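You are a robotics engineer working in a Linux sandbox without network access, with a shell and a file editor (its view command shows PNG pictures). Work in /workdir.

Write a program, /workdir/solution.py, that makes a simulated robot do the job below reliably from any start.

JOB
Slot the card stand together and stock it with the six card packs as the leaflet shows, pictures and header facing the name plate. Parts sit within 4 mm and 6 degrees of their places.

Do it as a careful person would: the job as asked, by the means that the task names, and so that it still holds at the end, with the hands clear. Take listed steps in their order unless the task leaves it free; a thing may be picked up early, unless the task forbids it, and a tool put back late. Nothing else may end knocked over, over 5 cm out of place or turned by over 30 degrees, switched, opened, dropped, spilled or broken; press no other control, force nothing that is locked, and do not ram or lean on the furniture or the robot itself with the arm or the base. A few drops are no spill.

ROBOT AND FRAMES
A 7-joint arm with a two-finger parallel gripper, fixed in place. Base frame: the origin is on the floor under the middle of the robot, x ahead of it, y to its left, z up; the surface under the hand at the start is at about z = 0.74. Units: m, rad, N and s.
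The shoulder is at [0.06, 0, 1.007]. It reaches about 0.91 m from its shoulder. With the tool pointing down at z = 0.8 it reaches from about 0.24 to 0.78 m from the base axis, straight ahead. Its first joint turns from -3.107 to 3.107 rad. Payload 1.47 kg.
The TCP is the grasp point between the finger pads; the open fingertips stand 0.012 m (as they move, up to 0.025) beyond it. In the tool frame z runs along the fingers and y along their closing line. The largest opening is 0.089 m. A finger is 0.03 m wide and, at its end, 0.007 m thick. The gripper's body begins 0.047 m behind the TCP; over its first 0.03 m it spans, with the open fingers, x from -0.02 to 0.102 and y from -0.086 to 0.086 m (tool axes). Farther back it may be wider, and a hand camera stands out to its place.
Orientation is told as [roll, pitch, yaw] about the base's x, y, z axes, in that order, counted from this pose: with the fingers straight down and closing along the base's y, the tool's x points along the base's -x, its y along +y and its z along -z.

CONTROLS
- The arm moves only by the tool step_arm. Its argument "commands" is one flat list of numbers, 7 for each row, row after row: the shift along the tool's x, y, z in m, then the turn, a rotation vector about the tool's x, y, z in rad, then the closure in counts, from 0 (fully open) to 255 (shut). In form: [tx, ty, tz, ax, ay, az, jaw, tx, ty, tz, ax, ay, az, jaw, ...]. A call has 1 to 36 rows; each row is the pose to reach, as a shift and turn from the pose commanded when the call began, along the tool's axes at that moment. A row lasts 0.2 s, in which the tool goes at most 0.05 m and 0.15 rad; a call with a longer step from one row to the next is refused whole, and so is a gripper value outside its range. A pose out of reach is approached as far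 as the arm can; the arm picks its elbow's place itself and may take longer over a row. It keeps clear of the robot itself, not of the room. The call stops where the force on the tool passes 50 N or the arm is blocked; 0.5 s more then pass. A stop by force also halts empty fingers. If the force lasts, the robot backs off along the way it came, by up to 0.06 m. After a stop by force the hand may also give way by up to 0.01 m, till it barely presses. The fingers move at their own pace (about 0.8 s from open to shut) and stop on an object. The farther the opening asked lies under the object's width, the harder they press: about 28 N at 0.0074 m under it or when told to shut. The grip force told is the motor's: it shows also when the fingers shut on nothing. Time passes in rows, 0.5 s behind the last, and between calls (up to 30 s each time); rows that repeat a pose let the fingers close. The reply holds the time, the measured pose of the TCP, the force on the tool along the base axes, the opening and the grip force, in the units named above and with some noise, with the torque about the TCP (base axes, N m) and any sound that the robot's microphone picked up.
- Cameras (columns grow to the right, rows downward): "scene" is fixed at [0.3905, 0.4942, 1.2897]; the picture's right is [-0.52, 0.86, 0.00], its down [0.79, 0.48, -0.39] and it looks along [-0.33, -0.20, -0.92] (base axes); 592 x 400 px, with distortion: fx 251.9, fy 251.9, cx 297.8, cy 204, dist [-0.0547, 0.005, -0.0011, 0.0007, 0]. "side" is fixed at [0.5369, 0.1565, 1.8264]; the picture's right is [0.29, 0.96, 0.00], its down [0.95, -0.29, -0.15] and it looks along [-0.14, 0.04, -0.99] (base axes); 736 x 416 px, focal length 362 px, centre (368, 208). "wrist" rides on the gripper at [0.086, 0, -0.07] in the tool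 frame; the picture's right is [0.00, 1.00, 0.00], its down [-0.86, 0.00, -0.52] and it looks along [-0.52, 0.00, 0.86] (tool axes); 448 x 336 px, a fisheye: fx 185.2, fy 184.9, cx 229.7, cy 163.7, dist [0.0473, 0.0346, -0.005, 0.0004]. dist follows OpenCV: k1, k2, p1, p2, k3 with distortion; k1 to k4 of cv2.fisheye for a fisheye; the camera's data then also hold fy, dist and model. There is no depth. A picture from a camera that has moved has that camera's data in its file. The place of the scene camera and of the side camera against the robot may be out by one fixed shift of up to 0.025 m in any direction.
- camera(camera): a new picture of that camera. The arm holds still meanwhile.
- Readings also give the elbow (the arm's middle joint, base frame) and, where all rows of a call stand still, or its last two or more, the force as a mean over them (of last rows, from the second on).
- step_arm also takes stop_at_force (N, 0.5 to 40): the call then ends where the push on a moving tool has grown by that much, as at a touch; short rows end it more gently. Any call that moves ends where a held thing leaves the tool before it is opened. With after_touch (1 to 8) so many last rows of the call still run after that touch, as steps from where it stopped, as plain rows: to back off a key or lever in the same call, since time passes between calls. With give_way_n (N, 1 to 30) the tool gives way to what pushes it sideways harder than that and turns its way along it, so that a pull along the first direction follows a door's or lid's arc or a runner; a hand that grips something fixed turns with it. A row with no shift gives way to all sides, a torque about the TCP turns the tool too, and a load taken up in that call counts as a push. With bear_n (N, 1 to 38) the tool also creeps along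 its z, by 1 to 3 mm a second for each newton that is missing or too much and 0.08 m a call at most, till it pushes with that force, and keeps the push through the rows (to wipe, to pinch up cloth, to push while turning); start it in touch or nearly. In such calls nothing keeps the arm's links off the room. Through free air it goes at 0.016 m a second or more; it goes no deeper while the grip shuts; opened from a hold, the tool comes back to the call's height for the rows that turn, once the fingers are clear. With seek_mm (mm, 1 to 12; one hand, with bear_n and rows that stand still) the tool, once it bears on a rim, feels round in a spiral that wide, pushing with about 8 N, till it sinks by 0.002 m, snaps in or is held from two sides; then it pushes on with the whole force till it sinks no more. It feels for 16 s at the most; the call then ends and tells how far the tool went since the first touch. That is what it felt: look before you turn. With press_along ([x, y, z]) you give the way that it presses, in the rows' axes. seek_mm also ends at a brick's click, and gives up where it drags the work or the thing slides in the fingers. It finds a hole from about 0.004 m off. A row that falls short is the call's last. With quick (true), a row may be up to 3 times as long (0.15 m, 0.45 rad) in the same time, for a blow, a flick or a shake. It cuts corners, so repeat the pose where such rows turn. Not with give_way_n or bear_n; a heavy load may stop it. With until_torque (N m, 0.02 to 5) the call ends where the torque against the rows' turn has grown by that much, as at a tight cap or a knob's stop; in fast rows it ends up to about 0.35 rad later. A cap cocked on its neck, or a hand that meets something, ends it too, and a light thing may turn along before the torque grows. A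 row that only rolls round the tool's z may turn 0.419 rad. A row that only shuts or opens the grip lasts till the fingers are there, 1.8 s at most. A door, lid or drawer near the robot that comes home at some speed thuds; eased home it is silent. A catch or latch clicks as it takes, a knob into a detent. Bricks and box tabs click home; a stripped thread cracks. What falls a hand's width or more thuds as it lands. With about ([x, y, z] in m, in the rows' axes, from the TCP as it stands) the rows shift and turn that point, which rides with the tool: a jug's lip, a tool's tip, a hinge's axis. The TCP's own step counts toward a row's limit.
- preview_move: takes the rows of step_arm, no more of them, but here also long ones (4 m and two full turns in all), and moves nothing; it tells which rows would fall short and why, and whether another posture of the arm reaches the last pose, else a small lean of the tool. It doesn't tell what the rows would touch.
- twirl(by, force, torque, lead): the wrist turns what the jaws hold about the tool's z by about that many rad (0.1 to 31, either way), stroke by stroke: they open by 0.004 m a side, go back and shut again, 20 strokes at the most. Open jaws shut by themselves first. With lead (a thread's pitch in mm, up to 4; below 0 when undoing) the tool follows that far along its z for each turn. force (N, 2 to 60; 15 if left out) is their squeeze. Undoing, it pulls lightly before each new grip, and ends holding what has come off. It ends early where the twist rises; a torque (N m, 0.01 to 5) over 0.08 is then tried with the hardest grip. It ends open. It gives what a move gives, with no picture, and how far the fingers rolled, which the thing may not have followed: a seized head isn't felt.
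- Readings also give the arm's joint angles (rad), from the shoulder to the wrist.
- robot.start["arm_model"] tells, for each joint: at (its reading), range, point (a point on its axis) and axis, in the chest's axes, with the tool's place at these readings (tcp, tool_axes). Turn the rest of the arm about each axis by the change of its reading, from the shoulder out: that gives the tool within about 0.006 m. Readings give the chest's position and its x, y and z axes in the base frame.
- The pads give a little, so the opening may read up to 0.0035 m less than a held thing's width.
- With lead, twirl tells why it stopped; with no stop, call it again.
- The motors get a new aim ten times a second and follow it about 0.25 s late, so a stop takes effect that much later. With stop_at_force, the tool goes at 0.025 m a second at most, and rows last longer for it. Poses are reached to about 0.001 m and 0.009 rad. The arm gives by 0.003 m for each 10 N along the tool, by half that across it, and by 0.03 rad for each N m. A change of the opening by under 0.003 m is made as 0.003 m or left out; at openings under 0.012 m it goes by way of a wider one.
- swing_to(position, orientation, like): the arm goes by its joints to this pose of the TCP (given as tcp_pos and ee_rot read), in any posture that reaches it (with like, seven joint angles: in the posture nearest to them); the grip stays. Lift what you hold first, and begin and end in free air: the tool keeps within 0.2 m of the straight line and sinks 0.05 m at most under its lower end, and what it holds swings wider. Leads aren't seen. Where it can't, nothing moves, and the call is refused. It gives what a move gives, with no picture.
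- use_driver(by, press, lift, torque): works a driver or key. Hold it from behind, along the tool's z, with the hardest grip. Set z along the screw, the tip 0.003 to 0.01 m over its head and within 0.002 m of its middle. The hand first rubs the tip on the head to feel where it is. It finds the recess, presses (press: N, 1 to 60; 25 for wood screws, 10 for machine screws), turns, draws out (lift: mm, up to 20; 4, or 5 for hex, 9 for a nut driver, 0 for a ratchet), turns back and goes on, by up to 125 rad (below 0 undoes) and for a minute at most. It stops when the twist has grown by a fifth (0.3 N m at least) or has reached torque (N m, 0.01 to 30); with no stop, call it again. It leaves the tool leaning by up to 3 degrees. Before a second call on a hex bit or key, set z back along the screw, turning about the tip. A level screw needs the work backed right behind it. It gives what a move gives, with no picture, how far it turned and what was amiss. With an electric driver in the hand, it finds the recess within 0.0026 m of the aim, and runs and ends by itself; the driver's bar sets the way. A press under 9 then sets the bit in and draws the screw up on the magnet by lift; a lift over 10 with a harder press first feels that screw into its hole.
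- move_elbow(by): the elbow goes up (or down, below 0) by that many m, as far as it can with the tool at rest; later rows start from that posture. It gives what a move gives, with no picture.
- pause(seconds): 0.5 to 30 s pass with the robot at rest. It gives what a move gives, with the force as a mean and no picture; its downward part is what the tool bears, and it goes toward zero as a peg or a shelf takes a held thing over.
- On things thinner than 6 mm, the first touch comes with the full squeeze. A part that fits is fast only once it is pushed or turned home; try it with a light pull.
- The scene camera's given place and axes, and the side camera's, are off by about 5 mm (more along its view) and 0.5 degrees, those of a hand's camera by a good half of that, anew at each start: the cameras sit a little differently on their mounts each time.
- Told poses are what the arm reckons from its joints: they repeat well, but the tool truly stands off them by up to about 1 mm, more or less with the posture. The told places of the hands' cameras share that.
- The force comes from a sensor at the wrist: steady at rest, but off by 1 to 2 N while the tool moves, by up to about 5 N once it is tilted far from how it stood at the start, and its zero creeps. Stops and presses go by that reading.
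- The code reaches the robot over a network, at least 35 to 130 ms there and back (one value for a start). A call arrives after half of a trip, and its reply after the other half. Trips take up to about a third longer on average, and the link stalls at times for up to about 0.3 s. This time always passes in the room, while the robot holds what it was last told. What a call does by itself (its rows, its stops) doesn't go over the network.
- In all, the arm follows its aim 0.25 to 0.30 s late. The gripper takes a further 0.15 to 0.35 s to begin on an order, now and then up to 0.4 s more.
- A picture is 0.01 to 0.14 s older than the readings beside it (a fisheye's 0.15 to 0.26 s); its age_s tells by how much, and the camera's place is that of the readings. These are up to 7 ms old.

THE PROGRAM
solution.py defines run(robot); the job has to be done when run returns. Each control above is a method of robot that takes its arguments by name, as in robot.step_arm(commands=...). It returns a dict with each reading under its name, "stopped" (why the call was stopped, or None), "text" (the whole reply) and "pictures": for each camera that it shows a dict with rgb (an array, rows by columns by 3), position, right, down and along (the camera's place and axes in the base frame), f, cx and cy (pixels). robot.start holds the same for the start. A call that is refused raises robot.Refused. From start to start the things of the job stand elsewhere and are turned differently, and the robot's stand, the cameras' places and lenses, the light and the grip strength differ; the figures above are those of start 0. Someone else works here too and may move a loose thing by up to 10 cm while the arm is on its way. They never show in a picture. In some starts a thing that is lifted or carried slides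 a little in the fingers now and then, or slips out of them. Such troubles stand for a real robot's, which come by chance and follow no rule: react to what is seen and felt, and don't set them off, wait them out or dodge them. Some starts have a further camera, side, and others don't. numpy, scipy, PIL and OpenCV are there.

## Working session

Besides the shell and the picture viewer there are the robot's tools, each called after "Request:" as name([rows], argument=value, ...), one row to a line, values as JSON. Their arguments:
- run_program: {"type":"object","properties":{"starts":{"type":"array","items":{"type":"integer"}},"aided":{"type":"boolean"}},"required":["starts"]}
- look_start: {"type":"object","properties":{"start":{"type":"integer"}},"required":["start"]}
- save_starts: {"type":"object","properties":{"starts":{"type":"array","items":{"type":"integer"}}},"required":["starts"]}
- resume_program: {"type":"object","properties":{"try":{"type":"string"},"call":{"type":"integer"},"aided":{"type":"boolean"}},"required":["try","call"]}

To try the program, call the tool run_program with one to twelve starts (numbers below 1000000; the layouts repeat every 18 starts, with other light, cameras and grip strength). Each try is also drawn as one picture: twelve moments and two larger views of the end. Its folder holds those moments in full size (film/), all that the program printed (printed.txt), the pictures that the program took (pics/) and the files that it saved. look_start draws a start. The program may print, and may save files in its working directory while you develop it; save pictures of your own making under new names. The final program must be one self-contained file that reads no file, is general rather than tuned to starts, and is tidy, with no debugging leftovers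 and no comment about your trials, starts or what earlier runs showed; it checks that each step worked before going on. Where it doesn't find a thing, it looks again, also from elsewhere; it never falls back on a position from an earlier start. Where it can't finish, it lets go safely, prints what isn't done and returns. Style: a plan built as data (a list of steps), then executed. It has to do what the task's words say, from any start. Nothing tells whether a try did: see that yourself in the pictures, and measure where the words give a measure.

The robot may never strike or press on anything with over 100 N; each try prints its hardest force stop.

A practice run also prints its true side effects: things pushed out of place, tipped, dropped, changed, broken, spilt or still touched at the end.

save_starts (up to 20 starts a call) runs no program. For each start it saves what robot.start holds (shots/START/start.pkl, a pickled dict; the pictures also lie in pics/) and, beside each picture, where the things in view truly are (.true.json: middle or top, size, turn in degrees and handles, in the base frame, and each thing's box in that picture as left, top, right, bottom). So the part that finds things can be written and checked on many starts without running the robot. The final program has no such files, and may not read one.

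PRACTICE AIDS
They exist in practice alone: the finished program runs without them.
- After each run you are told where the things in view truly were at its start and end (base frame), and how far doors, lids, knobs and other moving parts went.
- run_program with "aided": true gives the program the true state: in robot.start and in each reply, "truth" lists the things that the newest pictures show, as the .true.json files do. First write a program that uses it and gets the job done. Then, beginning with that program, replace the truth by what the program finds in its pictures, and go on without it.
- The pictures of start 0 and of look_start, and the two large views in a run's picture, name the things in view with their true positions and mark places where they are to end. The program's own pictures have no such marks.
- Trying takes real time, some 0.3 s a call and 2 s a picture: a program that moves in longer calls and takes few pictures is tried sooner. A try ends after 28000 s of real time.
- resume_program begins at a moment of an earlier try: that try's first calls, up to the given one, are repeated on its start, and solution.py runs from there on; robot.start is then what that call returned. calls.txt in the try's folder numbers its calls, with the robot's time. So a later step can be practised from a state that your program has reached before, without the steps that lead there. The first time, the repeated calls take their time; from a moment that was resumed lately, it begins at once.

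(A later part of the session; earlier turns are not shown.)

Request:
run_program(starts=[55,57,59,60,63,65,66,69], aided=true)

```text
start 55: the program ran to its end; ended at 619 s after 304 calls; force stops 0; side effects: none; picture: runs/025_start55/film.png
truly, at the start (base frame, m): stand plinth middle [0.249, 0.343, 0.755], turned -141.0 degrees; stepped side middle [0.088, 0.597, 0.824], turned -131.0 degrees; stepped side middle [0.129, 0.644, 0.824], turned -131.0 degrees; low rail middle [-0.002, 0.494, 0.771], turned -41.0 degrees; tall rail middle [0.027, 0.528, 0.788], turned -41.0 degrees; tall rail middle [0.057, 0.562, 0.788], turned -41.0 degrees; header panel middle [0.162, 0.682, 0.814], turned -41.0 degrees; divided shelf middle [0.514, 0.302, 0.772], turned -38.0 degrees; strawberry card pack middle [0.371, 0.253, 0.784], turned -38.0 degrees; strawberry card pack middle [0.448, 0.076, 0.784], turned 82.0 degrees; divided shelf middle [0.588, 0.32, 0.772], turned -46.0 degrees; sunflower card pack middle [0.474, 0.241, 0.784], turned -125.0 degrees; sunflower card pack middle [0.34, 0.178, 0.784], turned -13.0 degrees; divided shelf middle [0.349, 0.566, 0.772], turned -40.0 degrees; rose card pack middle [0.536, 0.172, 0.784], turned 120.0 degrees; rose card pack middle [0.612, 0.392, 0.784], turned 148.0 degrees
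truly, at the end (base frame, m): stand plinth middle [0.249, 0.343, 0.755], turned -141.0 degrees; stepped side middle [0.313, 0.394, 0.825], turned -141.0 degrees; stepped side middle [0.187, 0.292, 0.825], turned -141.0 degrees; low rail middle [0.217, 0.384, 0.786], turned 39.0 degrees; tall rail middle [0.239, 0.356, 0.803], turned -141.0 degrees; tall rail middle [0.261, 0.329, 0.837], turned 39.0 degrees; header panel middle [0.283, 0.302, 0.897], turned -141.0 degrees; divided shelf middle [0.272, 0.315, 0.864], turned 39.0 degrees; strawberry card pack middle [0.194, 0.343, 0.813], turned -141.0 degrees; strawberry card pack middle [0.26, 0.398, 0.813], turned -141.0 degrees; divided shelf middle [0.251, 0.343, 0.83], turned 39.0 degrees; sunflower card pack middle [0.216, 0.315, 0.847], turned -141.0 degrees; sunflower card pack middle [0.283, 0.37, 0.847], turned -141.0 degrees; divided shelf middle [0.228, 0.369, 0.796], turned -141.0 degrees; rose card pack middle [0.305, 0.344, 0.881], turned -141.0 degrees; rose card pack middle [0.238, 0.289, 0.881], turned -141.0 degrees
The stand is built and stocked.
t332 #47 TROUBLE test drop shelf z0.890; lose shelf | worst 2.0

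start 57: the program ran to its end; ended at 1473 s after 568 calls; force stops 0; side effects: stand rose2 on the floor; picture: runs/025_start57/film.png
truly, at the start (base frame, m): stand plinth middle [0.46, 0.205, 0.755], turned -45.0 degrees; stepped side middle [0.295, 0.393, 0.824], turned -135.0 degrees; stepped side middle [0.338, 0.437, 0.824], turned -135.0 degrees; low rail middle [0.198, 0.297, 0.771], turned -45.0 degrees; tall rail middle [0.23, 0.329, 0.788], turned -45.0 degrees; tall rail middle [0.262, 0.361, 0.788], turned -45.0 degrees; header panel middle [0.375, 0.474, 0.814], turned -45.0 degrees; divided shelf middle [0.693, 0.085, 0.772], turned -45.0 degrees; strawberry card pack middle [0.555, 0.032, 0.784], turned -42.0 degrees; strawberry card pack middle [0.631, 0.012, 0.784], turned -53.0 degrees; divided shelf middle [0.803, 0.147, 0.772], turned -142.0 degrees; sunflower card pack middle [0.783, -0.002, 0.784], turned 73.0 degrees; sunflower card pack middle [0.681, -0.029, 0.784], turned -131.0 degrees; divided shelf middle [0.62, 0.226, 0.772], turned 136.0 degrees; rose card pack middle [0.485, -0.048, 0.784], turned -49.0 degrees; rose card pack middle [0.718, -0.082, 0.784], turned -145.0 degrees
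truly, at the end (base frame, m): stand plinth middle [0.46, 0.205, 0.755], turned -45.0 degrees; stepped side middle [0.403, 0.263, 0.825], turned -45.0 degrees; stepped side middle [0.517, 0.148, 0.825], turned -45.0 degrees; low rail middle [0.423, 0.169, 0.786], turned 135.0 degrees; tall rail middle [0.448, 0.193, 0.803], turned 135.0 degrees; tall rail middle [0.472, 0.218, 0.837], turned -45.0 degrees; header panel middle [0.497, 0.242, 0.897], turned -45.0 degrees; divided shelf middle [0.484, 0.23, 0.864], turned -45.0 degrees; strawberry card pack middle [0.558, 0.029, 0.784], turned -43.0 degrees; strawberry card pack middle [0.631, 0.012, 0.784], turned -53.0 degrees; divided shelf middle [0.435, 0.181, 0.796], turned -45.0 degrees; sunflower card pack middle [0.783, -0.002, 0.784], turned 73.0 degrees; sunflower card pack middle [0.681, -0.029, 0.784], turned -131.0 degrees; divided shelf middle [0.46, 0.205, 0.83], turned 135.0 degrees; rose card pack middle [0.453, 0.26, 0.881], turned -45.0 degrees; rose card pack middle [0.175, -0.581, 0.01], turned 65.0 degrees
Traceback (most recent call last):
  File "solution.py", line 2005, in run
    try: _run(robot)
         ~~~~^^^^^^^
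  File "solution.py", line 1923, in run
    trouble = worker.attempt(step)
  File "solution.py", line 2030, in attempt
    return super().attempt(step)
           ~~~~~~~~~~~~~~~^^^^^^
  File "solution.py", line 1906, in attempt
    self.take_stock(self.plinth.pose[:3, 3] if self.focus is None else self.focus)
    ~~~~~~~~~~~~~~~^^^^^^^^^^^^^^^^^^^^^^^^^^^^^^^^^^^^^^^^^^^^^^^^^^^^^^^^^^^^^^^
  File "solution.py", line 2033, in take_stock
    if self.fails > 6: raise RuntimeError('gave up')
                       ^^^^^^^^^^^^^^^^^^^^^^^^^^^^^
RuntimeError: gave up

t323 #42 TROUBLE test drop shelf z1.057; lose shelf; move shelf aside w4 lean 0>0; move shelf aside w4 lean 35>55; move shelf aside w29 lean 15>15; t578 #69 TROUBLE test drop rose pack z1.076; lose rose pack; move rose pack aside w76 lean 31>62; move rose pack aside w20 lean 35>55; t737 #82 TROUBLE test drop rose pack z1.078; lose rose pack; read turned rose pack; move rose pack aside w20 lean 55>35; move rose pack aside w20 lean 55>35; t1018 #114 TROUBLE no rose pack can be taken None z0.969; move rose pack aside w20 lean 56>15; lose rose pack; t1063 #118 TROUBLE the rose pack is not where it was None z0.927; t1178 #137 TROUBLE no rose pack can be taken None z1.035; read turned rose pack; t1236 #144 TROUBLE no rose pack can be taken None z1.100; t1282 #147 TROUBLE no rose pack can be taken None z1.099; lose rose pack; t1411 #166 TROUBLE no rose pack can be taken None z1.034; read turned rose pack; t1451 #169 TROUBLE no rose pack can be taken None z1.099 | worst 1.7

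start 59: the program ran to its end; ended at 1079 s after 483 calls; force stops 0; side effects: stand rose2 was dropped, not set down; stand strawberry1 was dropped, not set down; picture: runs/025_start59/film.png
truly, at the start (base frame, m): stand plinth middle [0.395, 0.319, 0.755], turned -155.0 degrees; stepped side middle [0.259, 0.5, 0.824], turned -135.0 degrees; stepped side middle [0.303, 0.543, 0.824], turned -135.0 degrees; low rail middle [0.163, 0.403, 0.771], turned -45.0 degrees; tall rail middle [0.194, 0.435, 0.788], turned -45.0 degrees; tall rail middle [0.226, 0.467, 0.788], turned -45.0 degrees; header panel middle [0.339, 0.58, 0.814], turned -45.0 degrees; divided shelf middle [0.63, 0.2, 0.772], turned 146.0 degrees; strawberry card pack middle [0.52, 0.138, 0.784], turned -42.0 degrees; strawberry card pack middle [0.615, -0.035, 0.784], turned 113.0 degrees; divided shelf middle [0.704, 0.237, 0.772], turned -45.0 degrees; sunflower card pack middle [0.789, 0.26, 0.784], turned -92.0 degrees; sunflower card pack middle [0.474, 0.092, 0.784], turned -49.0 degrees; divided shelf middle [0.523, 0.41, 0.772], turned -45.0 degrees; rose card pack middle [0.566, 0.184, 0.784], turned -42.0 degrees; rose card pack middle [0.73, 0.078, 0.784], turned -153.0 degrees
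truly, at the end (base frame, m): stand plinth middle [0.395, 0.319, 0.755], turned -155.0 degrees; stepped side middle [0.469, 0.353, 0.825], turned -155.0 degrees; stepped side middle [0.322, 0.285, 0.825], turned -155.0 degrees; low rail middle [0.373, 0.366, 0.786], turned -155.0 degrees; tall rail middle [0.388, 0.334, 0.803], turned 25.0 degrees; tall rail middle [0.403, 0.303, 0.837], turned -155.0 degrees; header panel middle [0.418, 0.271, 0.897], turned -155.0 degrees; divided shelf middle [0.41, 0.286, 0.864], turned -155.0 degrees; strawberry card pack middle [0.341, 0.334, 0.813], turned -155.0 degrees; strawberry card pack middle [0.42, 0.369, 0.813], turned -155.0 degrees; divided shelf middle [0.396, 0.318, 0.83], turned -155.0 degrees; sunflower card pack middle [0.355, 0.301, 0.847], turned -155.0 degrees; sunflower card pack middle [0.433, 0.338, 0.847], turned -155.0 degrees; divided shelf middle [0.381, 0.35, 0.796], turned 25.0 degrees; rose card pack middle [0.37, 0.269, 0.881], turned -155.0 degrees; rose card pack middle [0.449, 0.306, 0.881], turned -155.0 degrees
The stand is built and stocked.
t377 #49 TROUBLE test drop shelf z0.921; lose shelf; t460 #59 TROUBLE the part slipped out of the fingers rose pack z1.078; lose rose pack; t500 #64 TROUBLE test drop rose pack z0.962; lose rose pack; read turned rose pack; move rose pack aside w76 lean 3>0; t772 #93 TROUBLE test drop strawberry pack z1.082; lose strawberry pack; read turned strawberry pack; move strawberry pack aside w20 lean 35>55; move strawberry pack aside w20 lean 55>35; t911 #107 TROUBLE the part slipped out of the fingers strawberry pack z1.083; lose strawberry pack; move strawberry pack aside w76 lean 28>62; move strawberry pack aside w20 lean 25>65 | worst 2.2

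start 60: the program ran to its end; ended at 981 s after 440 calls; force stops 0; side effects: none; picture: runs/025_start60/film.png
truly, at the start (base frame, m): stand plinth middle [0.391, 0.175, 0.755], turned 149.0 degrees; stepped side middle [0.287, 0.416, 0.824], turned -135.0 degrees; stepped side middle [0.331, 0.46, 0.824], turned -135.0 degrees; low rail middle [0.191, 0.32, 0.771], turned -45.0 degrees; tall rail middle [0.222, 0.351, 0.788], turned -45.0 degrees; tall rail middle [0.254, 0.383, 0.788], turned -45.0 degrees; header panel middle [0.368, 0.496, 0.814], turned -45.0 degrees; divided shelf middle [0.685, 0.107, 0.772], turned -45.0 degrees; strawberry card pack middle [0.604, 0.064, 0.784], turned -114.0 degrees; strawberry card pack middle [0.598, -0.092, 0.784], turned 120.0 degrees; divided shelf middle [0.731, 0.153, 0.772], turned -45.0 degrees; sunflower card pack middle [0.747, -0.021, 0.784], turned 48.0 degrees; sunflower card pack middle [0.674, 0.001, 0.784], turned 131.0 degrees; divided shelf middle [0.551, 0.326, 0.772], turned -45.0 degrees; rose card pack middle [0.798, 0.154, 0.784], turned 126.0 degrees; rose card pack middle [0.542, 0.0, 0.784], turned -63.0 degrees
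truly, at the end (base frame, m): stand plinth middle [0.391, 0.175, 0.755], turned 149.0 degrees; stepped side middle [0.46, 0.133, 0.825], turned 149.0 degrees; stepped side middle [0.322, 0.216, 0.825], turned 149.0 degrees; low rail middle [0.418, 0.22, 0.786], turned -31.0 degrees; tall rail middle [0.4, 0.19, 0.803], turned -31.0 degrees; tall rail middle [0.382, 0.159, 0.837], turned -31.0 degrees; header panel middle [0.364, 0.13, 0.897], turned 149.0 degrees; divided shelf middle [0.373, 0.144, 0.864], turned 149.0 degrees; strawberry card pack middle [0.373, 0.228, 0.813], turned 149.0 degrees; strawberry card pack middle [0.447, 0.183, 0.813], turned 149.0 degrees; divided shelf middle [0.39, 0.174, 0.83], turned 149.0 degrees; sunflower card pack middle [0.354, 0.196, 0.847], turned 149.0 degrees; sunflower card pack middle [0.428, 0.152, 0.847], turned 149.0 degrees; divided shelf middle [0.409, 0.204, 0.796], turned -31.0 degrees; rose card pack middle [0.336, 0.167, 0.881], turned 149.0 degrees; rose card pack middle [0.41, 0.122, 0.881], turned 149.0 degrees
The stand is built and stocked.
lose shelf; t132 #20 TROUBLE the shelf is not where it was None z0.848; t167 #25 TROUBLE the part slipped out of the fingers low rail z0.873; lose low rail; t237 #35 TROUBLE the part slipped out of the fingers tall rail z0.867; lose tall rail; t413 #58 TROUBLE test drop shelf z0.959; lose shelf; move rose pack aside w76 lean 15>15; t538 #72 TROUBLE test drop rose pack z0.905; lose rose pack; move rose pack aside w76 lean 0>0; move rose pack aside w76 lean 28>62; t640 #81 TROUBLE the part slipped out of the fingers rose pack z0.903; lose rose pack; read turned rose pack; move rose pack aside w76 lean 14>0; move rose pack aside w76 lean 35>55; t741 #90 TROUBLE the part slipped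 out of the fingers rose pack z0.905; lose rose pack; move rose pack aside w76 lean 30>60; swung rose pack -0.3 16.1 0.4 5.3 0.7 0.6 | worst 1.7

start 63: the program ran to its end; ended at 1023 s after 467 calls; force stops 0; side effects: none; picture: runs/025_start63/film.png
truly, at the start (base frame, m): stand plinth middle [0.486, 0.257, 0.755], turned 54.0 degrees; stepped side middle [0.307, 0.453, 0.824], turned -131.0 degrees; stepped side middle [0.348, 0.5, 0.824], turned -131.0 degrees; low rail middle [0.218, 0.35, 0.771], turned -41.0 degrees; tall rail middle [0.248, 0.384, 0.788], turned -41.0 degrees; tall rail middle [0.277, 0.418, 0.788], turned -41.0 degrees; header panel middle [0.382, 0.539, 0.814], turned -41.0 degrees; divided shelf middle [0.727, 0.174, 0.772], turned -41.0 degrees; strawberry card pack middle [0.593, 0.111, 0.784], turned -38.0 degrees; strawberry card pack middle [0.676, 0.002, 0.784], turned 20.0 degrees; divided shelf middle [0.84, 0.242, 0.772], turned 23.0 degrees; sunflower card pack middle [0.723, 0.085, 0.784], turned -38.0 degrees; sunflower card pack middle [0.555, 0.049, 0.784], turned 62.0 degrees; divided shelf middle [0.565, 0.404, 0.772], turned -47.0 degrees; rose card pack middle [0.584, -0.031, 0.784], turned -49.0 degrees; rose card pack middle [0.771, 0.024, 0.784], turned -135.0 degrees
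truly, at the end (base frame, m): stand plinth middle [0.486, 0.257, 0.755], turned 54.0 degrees; stepped side middle [0.438, 0.192, 0.825], turned 54.0 degrees; stepped side middle [0.534, 0.323, 0.825], turned 54.0 degrees; low rail middle [0.528, 0.226, 0.786], turned 54.0 degrees; tall rail middle [0.499, 0.247, 0.803], turned -126.0 degrees; tall rail middle [0.471, 0.268, 0.837], turned -126.0 degrees; header panel middle [0.443, 0.289, 0.897], turned 54.0 degrees; divided shelf middle [0.457, 0.279, 0.864], turned 54.0 degrees; strawberry card pack middle [0.489, 0.202, 0.813], turned 53.0 degrees; strawberry card pack middle [0.54, 0.272, 0.813], turned 54.0 degrees; divided shelf middle [0.514, 0.238, 0.796], turned 54.0 degrees; sunflower card pack middle [0.512, 0.293, 0.847], turned 54.0 degrees; sunflower card pack middle [0.461, 0.223, 0.847], turned 54.0 degrees; divided shelf middle [0.486, 0.259, 0.83], turned -126.0 degrees; rose card pack middle [0.432, 0.243, 0.881], turned 54.0 degrees; rose card pack middle [0.482, 0.31, 0.881], turned 52.0 degrees
The stand is built and stocked.
review shelf redo []; move shelf aside w29 lean 35>35; t450 #59 TROUBLE test drop rose pack z1.082; lose rose pack; lose strawberry pack; read turned rose pack; read turned strawberry pack; move rose pack aside w20 lean 25>65; t582 #72 TROUBLE test drop rose pack z1.082; lose rose pack; move rose pack aside w76 lean 30>60; t633 #77 TROUBLE the part slipped out of the fingers rose pack z0.927; lose rose pack; move rose pack aside w76 lean 30>60; read turned rose pack; move rose pack aside w20 lean 28>62; move rose pack aside w20 lean 25>65; t824 #96 TROUBLE the part slipped out of the fingers rose pack z0.946; lose rose pack; move strawberry pack aside w76 lean 0>0 | worst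 2.2

start 65: the program ran to its end; ended at 1147 s after 468 calls; force stops 0; side effects: none; picture: runs/025_start65/film.png
truly, at the start (base frame, m): stand plinth middle [0.493, 0.207, 0.755], turned -138.0 degrees; stepped side middle [0.371, 0.399, 0.824], turned -134.0 degrees; stepped side middle [0.414, 0.443, 0.824], turned -134.0 degrees; low rail middle [0.276, 0.301, 0.771], turned -44.0 degrees; tall rail middle [0.307, 0.333, 0.788], turned -44.0 degrees; tall rail middle [0.339, 0.365, 0.788], turned -44.0 degrees; header panel middle [0.45, 0.48, 0.814], turned -44.0 degrees; divided shelf middle [0.797, 0.093, 0.772], turned 125.0 degrees; strawberry card pack middle [0.636, 0.04, 0.784], turned -41.0 degrees; strawberry card pack middle [0.634, -0.113, 0.784], turned -38.0 degrees; divided shelf middle [0.801, 0.178, 0.772], turned 140.0 degrees; sunflower card pack middle [0.771, 0.023, 0.784], turned -41.0 degrees; sunflower card pack middle [0.591, -0.006, 0.784], turned -48.0 degrees; divided shelf middle [0.663, 0.293, 0.772], turned 132.0 degrees; rose card pack middle [0.699, 0.075, 0.784], turned -112.0 degrees; rose card pack middle [0.813, -0.064, 0.784], turned -65.0 degrees
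truly, at the end (base frame, m): stand plinth middle [0.493, 0.207, 0.755], turned -138.0 degrees; stepped side middle [0.553, 0.26, 0.825], turned -138.0 degrees; stepped side middle [0.432, 0.153, 0.825], turned -138.0 degrees; low rail middle [0.458, 0.245, 0.786], turned 42.0 degrees; tall rail middle [0.481, 0.219, 0.803], turned -138.0 degrees; tall rail middle [0.505, 0.193, 0.837], turned -138.0 degrees; header panel middle [0.528, 0.167, 0.897], turned -138.0 degrees; divided shelf middle [0.517, 0.18, 0.864], turned 42.0 degrees; strawberry card pack middle [0.636, 0.04, 0.784], turned -41.0 degrees; strawberry card pack middle [0.634, -0.113, 0.784], turned -38.0 degrees; divided shelf middle [0.493, 0.205, 0.83], turned -138.0 degrees; sunflower card pack middle [0.771, 0.023, 0.784], turned -41.0 degrees; sunflower card pack middle [0.591, -0.006, 0.784], turned -48.0 degrees; divided shelf middle [0.47, 0.232, 0.796], turned 42.0 degrees; rose card pack middle [0.548, 0.209, 0.881], turned -139.0 degrees; rose card pack middle [0.662, 0.299, 0.756], turned 108.0 degrees
Traceback (most recent call last):
  File "solution.py", line 2005, in run
    try: _run(robot)
         ~~~~^^^^^^^
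  File "solution.py", line 1923, in run
    trouble = worker.attempt(step)
  File "solution.py", line 2030, in attempt
    return super().attempt(step)
           ~~~~~~~~~~~~~~~^^^^^^
  File "solution.py", line 1906, in attempt
    self.take_stock(self.plinth.pose[:3, 3] if self.focus is None else self.focus)
    ~~~~~~~~~~~~~~~^^^^^^^^^^^^^^^^^^^^^^^^^^^^^^^^^^^^^^^^^^^^^^^^^^^^^^^^^^^^^^^
  File "solution.py", line 2033, in take_stock
    if self.fails > 6: raise RuntimeError('gave up')
                       ^^^^^^^^^^^^^^^^^^^^^^^^^^^^^
RuntimeError: gave up

t348 #45 TROUBLE test drop shelf z1.066; lose shelf; t416 #55 TROUBLE the part slipped out of the fingers shelf z0.916; lose shelf; t458 #60 TROUBLE the part slipped out of the fingers shelf z0.913; lose shelf; t557 #70 TROUBLE test drop rose pack z1.075; lose rose pack; read turned rose pack; move rose pack aside w20 lean 0>0; move rose pack aside w20 lean 35>55; t651 #80 TROUBLE the part slipped out of the fingers rose pack z0.965; lose rose pack; move rose pack aside w76 lean 28>62; t711 #85 TROUBLE the part slipped out of the fingers rose pack z0.885; lose rose pack; move rose pack aside w20 lean 25>65; read turned rose pack; move rose pack aside w20 lean 55>35; t812 #95 TROUBLE the part slipped out of the fingers rose pack z0.926; lose rose pack; move rose pack aside w20 lean 55>35; t863 #100 TROUBLE the part slipped out of the fingers rose pack z1.018; lose rose pack; t928 #107 TROUBLE no rose pack can be taken None z0.969; t963 #110 TROUBLE no rose pack can be taken None z1.097; t996 #113 TROUBLE no rose pack can be taken None z1.097; t1027 #116 TROUBLE no rose pack can be taken None z1.096; t1060 #119 TROUBLE no rose pack can be taken None z1.097; t1093 #122 TROUBLE no rose pack can be taken None z1.097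; t1125 #125 TROUBLE no rose pack can be taken None z1.097 | worst 2.2

start 66: the program ran to its end; ended at 1689 s after 787 calls; force stops 0; side effects: none; picture: runs/025_start66/film.png
truly, at the start (base frame, m): stand plinth middle [0.371, 0.22, 0.755], turned 84.0 degrees; stepped side middle [0.231, 0.446, 0.824], turned -135.0 degrees; stepped side middle [0.275, 0.489, 0.824], turned -135.0 degrees; low rail middle [0.134, 0.349, 0.771], turned -45.0 degrees; tall rail middle [0.166, 0.381, 0.788], turned -45.0 degrees; tall rail middle [0.198, 0.413, 0.788], turned -45.0 degrees; header panel middle [0.312, 0.526, 0.814], turned -45.0 degrees; divided shelf middle [0.628, 0.136, 0.772], turned -45.0 degrees; strawberry card pack middle [0.49, 0.083, 0.784], turned -42.0 degrees; strawberry card pack middle [0.534, -0.075, 0.784], turned -149.0 degrees; divided shelf middle [0.717, 0.053, 0.772], turned 47.0 degrees; sunflower card pack middle [0.769, 0.197, 0.784], turned -129.0 degrees; sunflower card pack middle [0.606, 0.06, 0.784], turned -64.0 degrees; divided shelf middle [0.495, 0.355, 0.772], turned -45.0 degrees; rose card pack middle [0.636, 0.215, 0.784], turned 142.0 degrees; rose card pack middle [0.699, 0.137, 0.784], turned -28.0 degrees
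truly, at the end (base frame, m): stand plinth middle [0.372, 0.22, 0.755], turned 84.0 degrees; stepped side middle [0.364, 0.139, 0.825], turned 84.0 degrees; stepped side middle [0.38, 0.301, 0.825], turned 84.0 degrees; low rail middle [0.424, 0.215, 0.786], turned 84.0 degrees; tall rail middle [0.389, 0.218, 0.803], turned -96.0 degrees; tall rail middle [0.355, 0.222, 0.837], turned -96.0 degrees; header panel middle [0.32, 0.225, 0.897], turned 84.0 degrees; divided shelf middle [0.631, 0.14, 0.772], turned -49.0 degrees; strawberry card pack middle [0.49, 0.083, 0.784], turned -42.0 degrees; strawberry card pack middle [0.534, -0.075, 0.784], turned -149.0 degrees; divided shelf middle [0.338, 0.225, 0.864], turned -96.0 degrees; sunflower card pack middle [0.769, 0.197, 0.784], turned -129.0 degrees; sunflower card pack middle [0.606, 0.06, 0.784], turned -64.0 degrees; divided shelf middle [0.379, 0.651, 0.772], turned -76.0 degrees; rose card pack middle [0.636, 0.215, 0.784], turned 142.0 degrees; rose card pack middle [0.699, 0.137, 0.784], turned -28.0 degrees
Traceback (most recent call last):
  File "solution.py", line 2005, in run
    try: _run(robot)
         ~~~~^^^^^^^
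  File "solution.py", line 1923, in run
    trouble = worker.attempt(step)
  File "solution.py", line 2030, in attempt
    return super().attempt(step)
           ~~~~~~~~~~~~~~~^^^^^^
  File "solution.py", line 1906, in attempt
    self.take_stock(self.plinth.pose[:3, 3] if self.focus is None else self.focus)
    ~~~~~~~~~~~~~~~^^^^^^^^^^^^^^^^^^^^^^^^^^^^^^^^^^^^^^^^^^^^^^^^^^^^^^^^^^^^^^^
  File "solution.py", line 2033, in take_stock
    if self.fails > 6: raise RuntimeError('gave up')
                       ^^^^^^^^^^^^^^^^^^^^^^^^^^^^^
RuntimeError: gave up

t184 #27 TROUBLE the right side does not go in right side z0.890; swung tall rail -0.4 -0.2 -10.7 0.1 -1.1 -0.1; t410 #54 TROUBLE test drop shelf z0.979; lose shelf; review shelf redo []; t503 #67 TROUBLE test drop shelf z0.989; lose shelf; lose shelf; move shelf aside w4 lean 28>0; t797 #102 TROUBLE the shelf does not go in shelf z0.974; t931 #119 TROUBLE the shelf does not go in shelf z0.975; lose shelf; t1195 #152 TROUBLE the shelf does not go in shelf z0.976; t1401 #179 TROUBLE the shelf does not go in shelf z0.971; t1534 #196 TROUBLE the shelf does not go in shelf z0.972; t1665 #213 TROUBLE the shelf does not go in shelf z0.972 | worst 1.4

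start 69: the program ran to its end; ended at 1135 s after 508 calls; force stops 0; side effects: none; picture: runs/025_start69/film.png
truly, at the start (base frame, m): stand plinth middle [0.442, 0.134, 0.755], turned 45.0 degrees; stepped side middle [0.299, 0.389, 0.824], turned -135.0 degrees; stepped side middle [0.342, 0.433, 0.824], turned -135.0 degrees; low rail middle [0.203, 0.292, 0.771], turned -45.0 degrees; tall rail middle [0.235, 0.324, 0.788], turned -45.0 degrees; tall rail middle [0.266, 0.356, 0.788], turned -45.0 degrees; header panel middle [0.379, 0.47, 0.814], turned -45.0 degrees; divided shelf middle [0.7, 0.084, 0.772], turned -45.0 degrees; strawberry card pack middle [0.563, 0.029, 0.784], turned -42.0 degrees; strawberry card pack middle [0.561, -0.082, 0.784], turned -157.0 degrees; divided shelf middle [0.834, 0.154, 0.772], turned 4.0 degrees; sunflower card pack middle [0.661, -0.077, 0.784], turned 155.0 degrees; sunflower card pack middle [0.517, -0.017, 0.784], turned -49.0 degrees; divided shelf middle [0.564, 0.302, 0.772], turned -45.0 degrees; rose card pack middle [0.621, 0.05, 0.784], turned -82.0 degrees; rose card pack middle [0.626, -0.15, 0.784], turned 103.0 degrees
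truly, at the end (base frame, m): stand plinth middle [0.442, 0.134, 0.755], turned 45.0 degrees; stepped side middle [0.385, 0.077, 0.825], turned 45.0 degrees; stepped side middle [0.499, 0.191, 0.825], turned 45.0 degrees; low rail middle [0.479, 0.097, 0.786], turned -135.0 degrees; tall rail middle [0.454, 0.122, 0.803], turned 45.0 degrees; tall rail middle [0.429, 0.146, 0.837], turned -135.0 degrees; header panel middle [0.405, 0.171, 0.897], turned 45.0 degrees; divided shelf middle [0.418, 0.159, 0.864], turned 45.0 degrees; strawberry card pack middle [0.499, 0.14, 0.813], turned 45.0 degrees; strawberry card pack middle [0.438, 0.078, 0.813], turned 45.0 degrees; divided shelf middle [0.467, 0.109, 0.796], turned -135.0 degrees; sunflower card pack middle [0.412, 0.103, 0.847], turned 45.0 degrees; sunflower card pack middle [0.474, 0.164, 0.847], turned 45.0 degrees; divided shelf middle [0.442, 0.135, 0.83], turned -135.0 degrees; rose card pack middle [0.448, 0.19, 0.881], turned 45.0 degrees; rose card pack middle [0.388, 0.128, 0.881], turned 45.0 degrees
The stand is built and stocked.
t305 #37 TROUBLE test drop shelf z1.066; lose shelf; move shelf aside w4 lean 2>28; move shelf aside w29 lean 25>25; t620 #77 TROUBLE test drop sunflower pack z1.038; lose sunflower pack; lose strawberry pack; move sunflower pack aside w76 lean 28>62; move sunflower pack aside w20 lean 25>65; read turned sunflower pack; move sunflower pack aside w20 lean 35>55; move strawberry pack aside w76 lean 28>62; t837 #99 TROUBLE test drop strawberry pack z0.875; lose strawberry pack; move strawberry pack aside w20 lean 0>0; move strawberry pack aside w20 lean 55>35; read turned strawberry pack; move strawberry pack aside w20 lean 0>0; move strawberry pack aside w20 lean 35>55 | worst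 1.8
```

```bash
cd /workdir; wc -l src/*.py; ls runs | tail -20
```

```text
   173 src/a_geometry.py
   146 src/b_parts.py
   218 src/c_camera.py
   404 src/d_finder.py
   125 src/e_room.py
   201 src/f_grips.py
   108 src/g_arm.py
    21 src/h_plan.py
   238 src/i_eyes.py
   296 src/j_worker.py
    43 src/z_collect.py
    81 src/z_dev.py
    24 src/z_drop.py
    24 src/z_drop2.py
    23 src/z_drop3.py
    11 src/z_x.py
  2136 total
023_start49
023_start51
024_start38
024_start40
024_start43
024_start44
024_start45
024_start46
024_start50
024_start52
024_start53
024_start54
025_start55
025_start57
025_start59
025_start60
025_start63
025_start65
025_start66
025_start69
```

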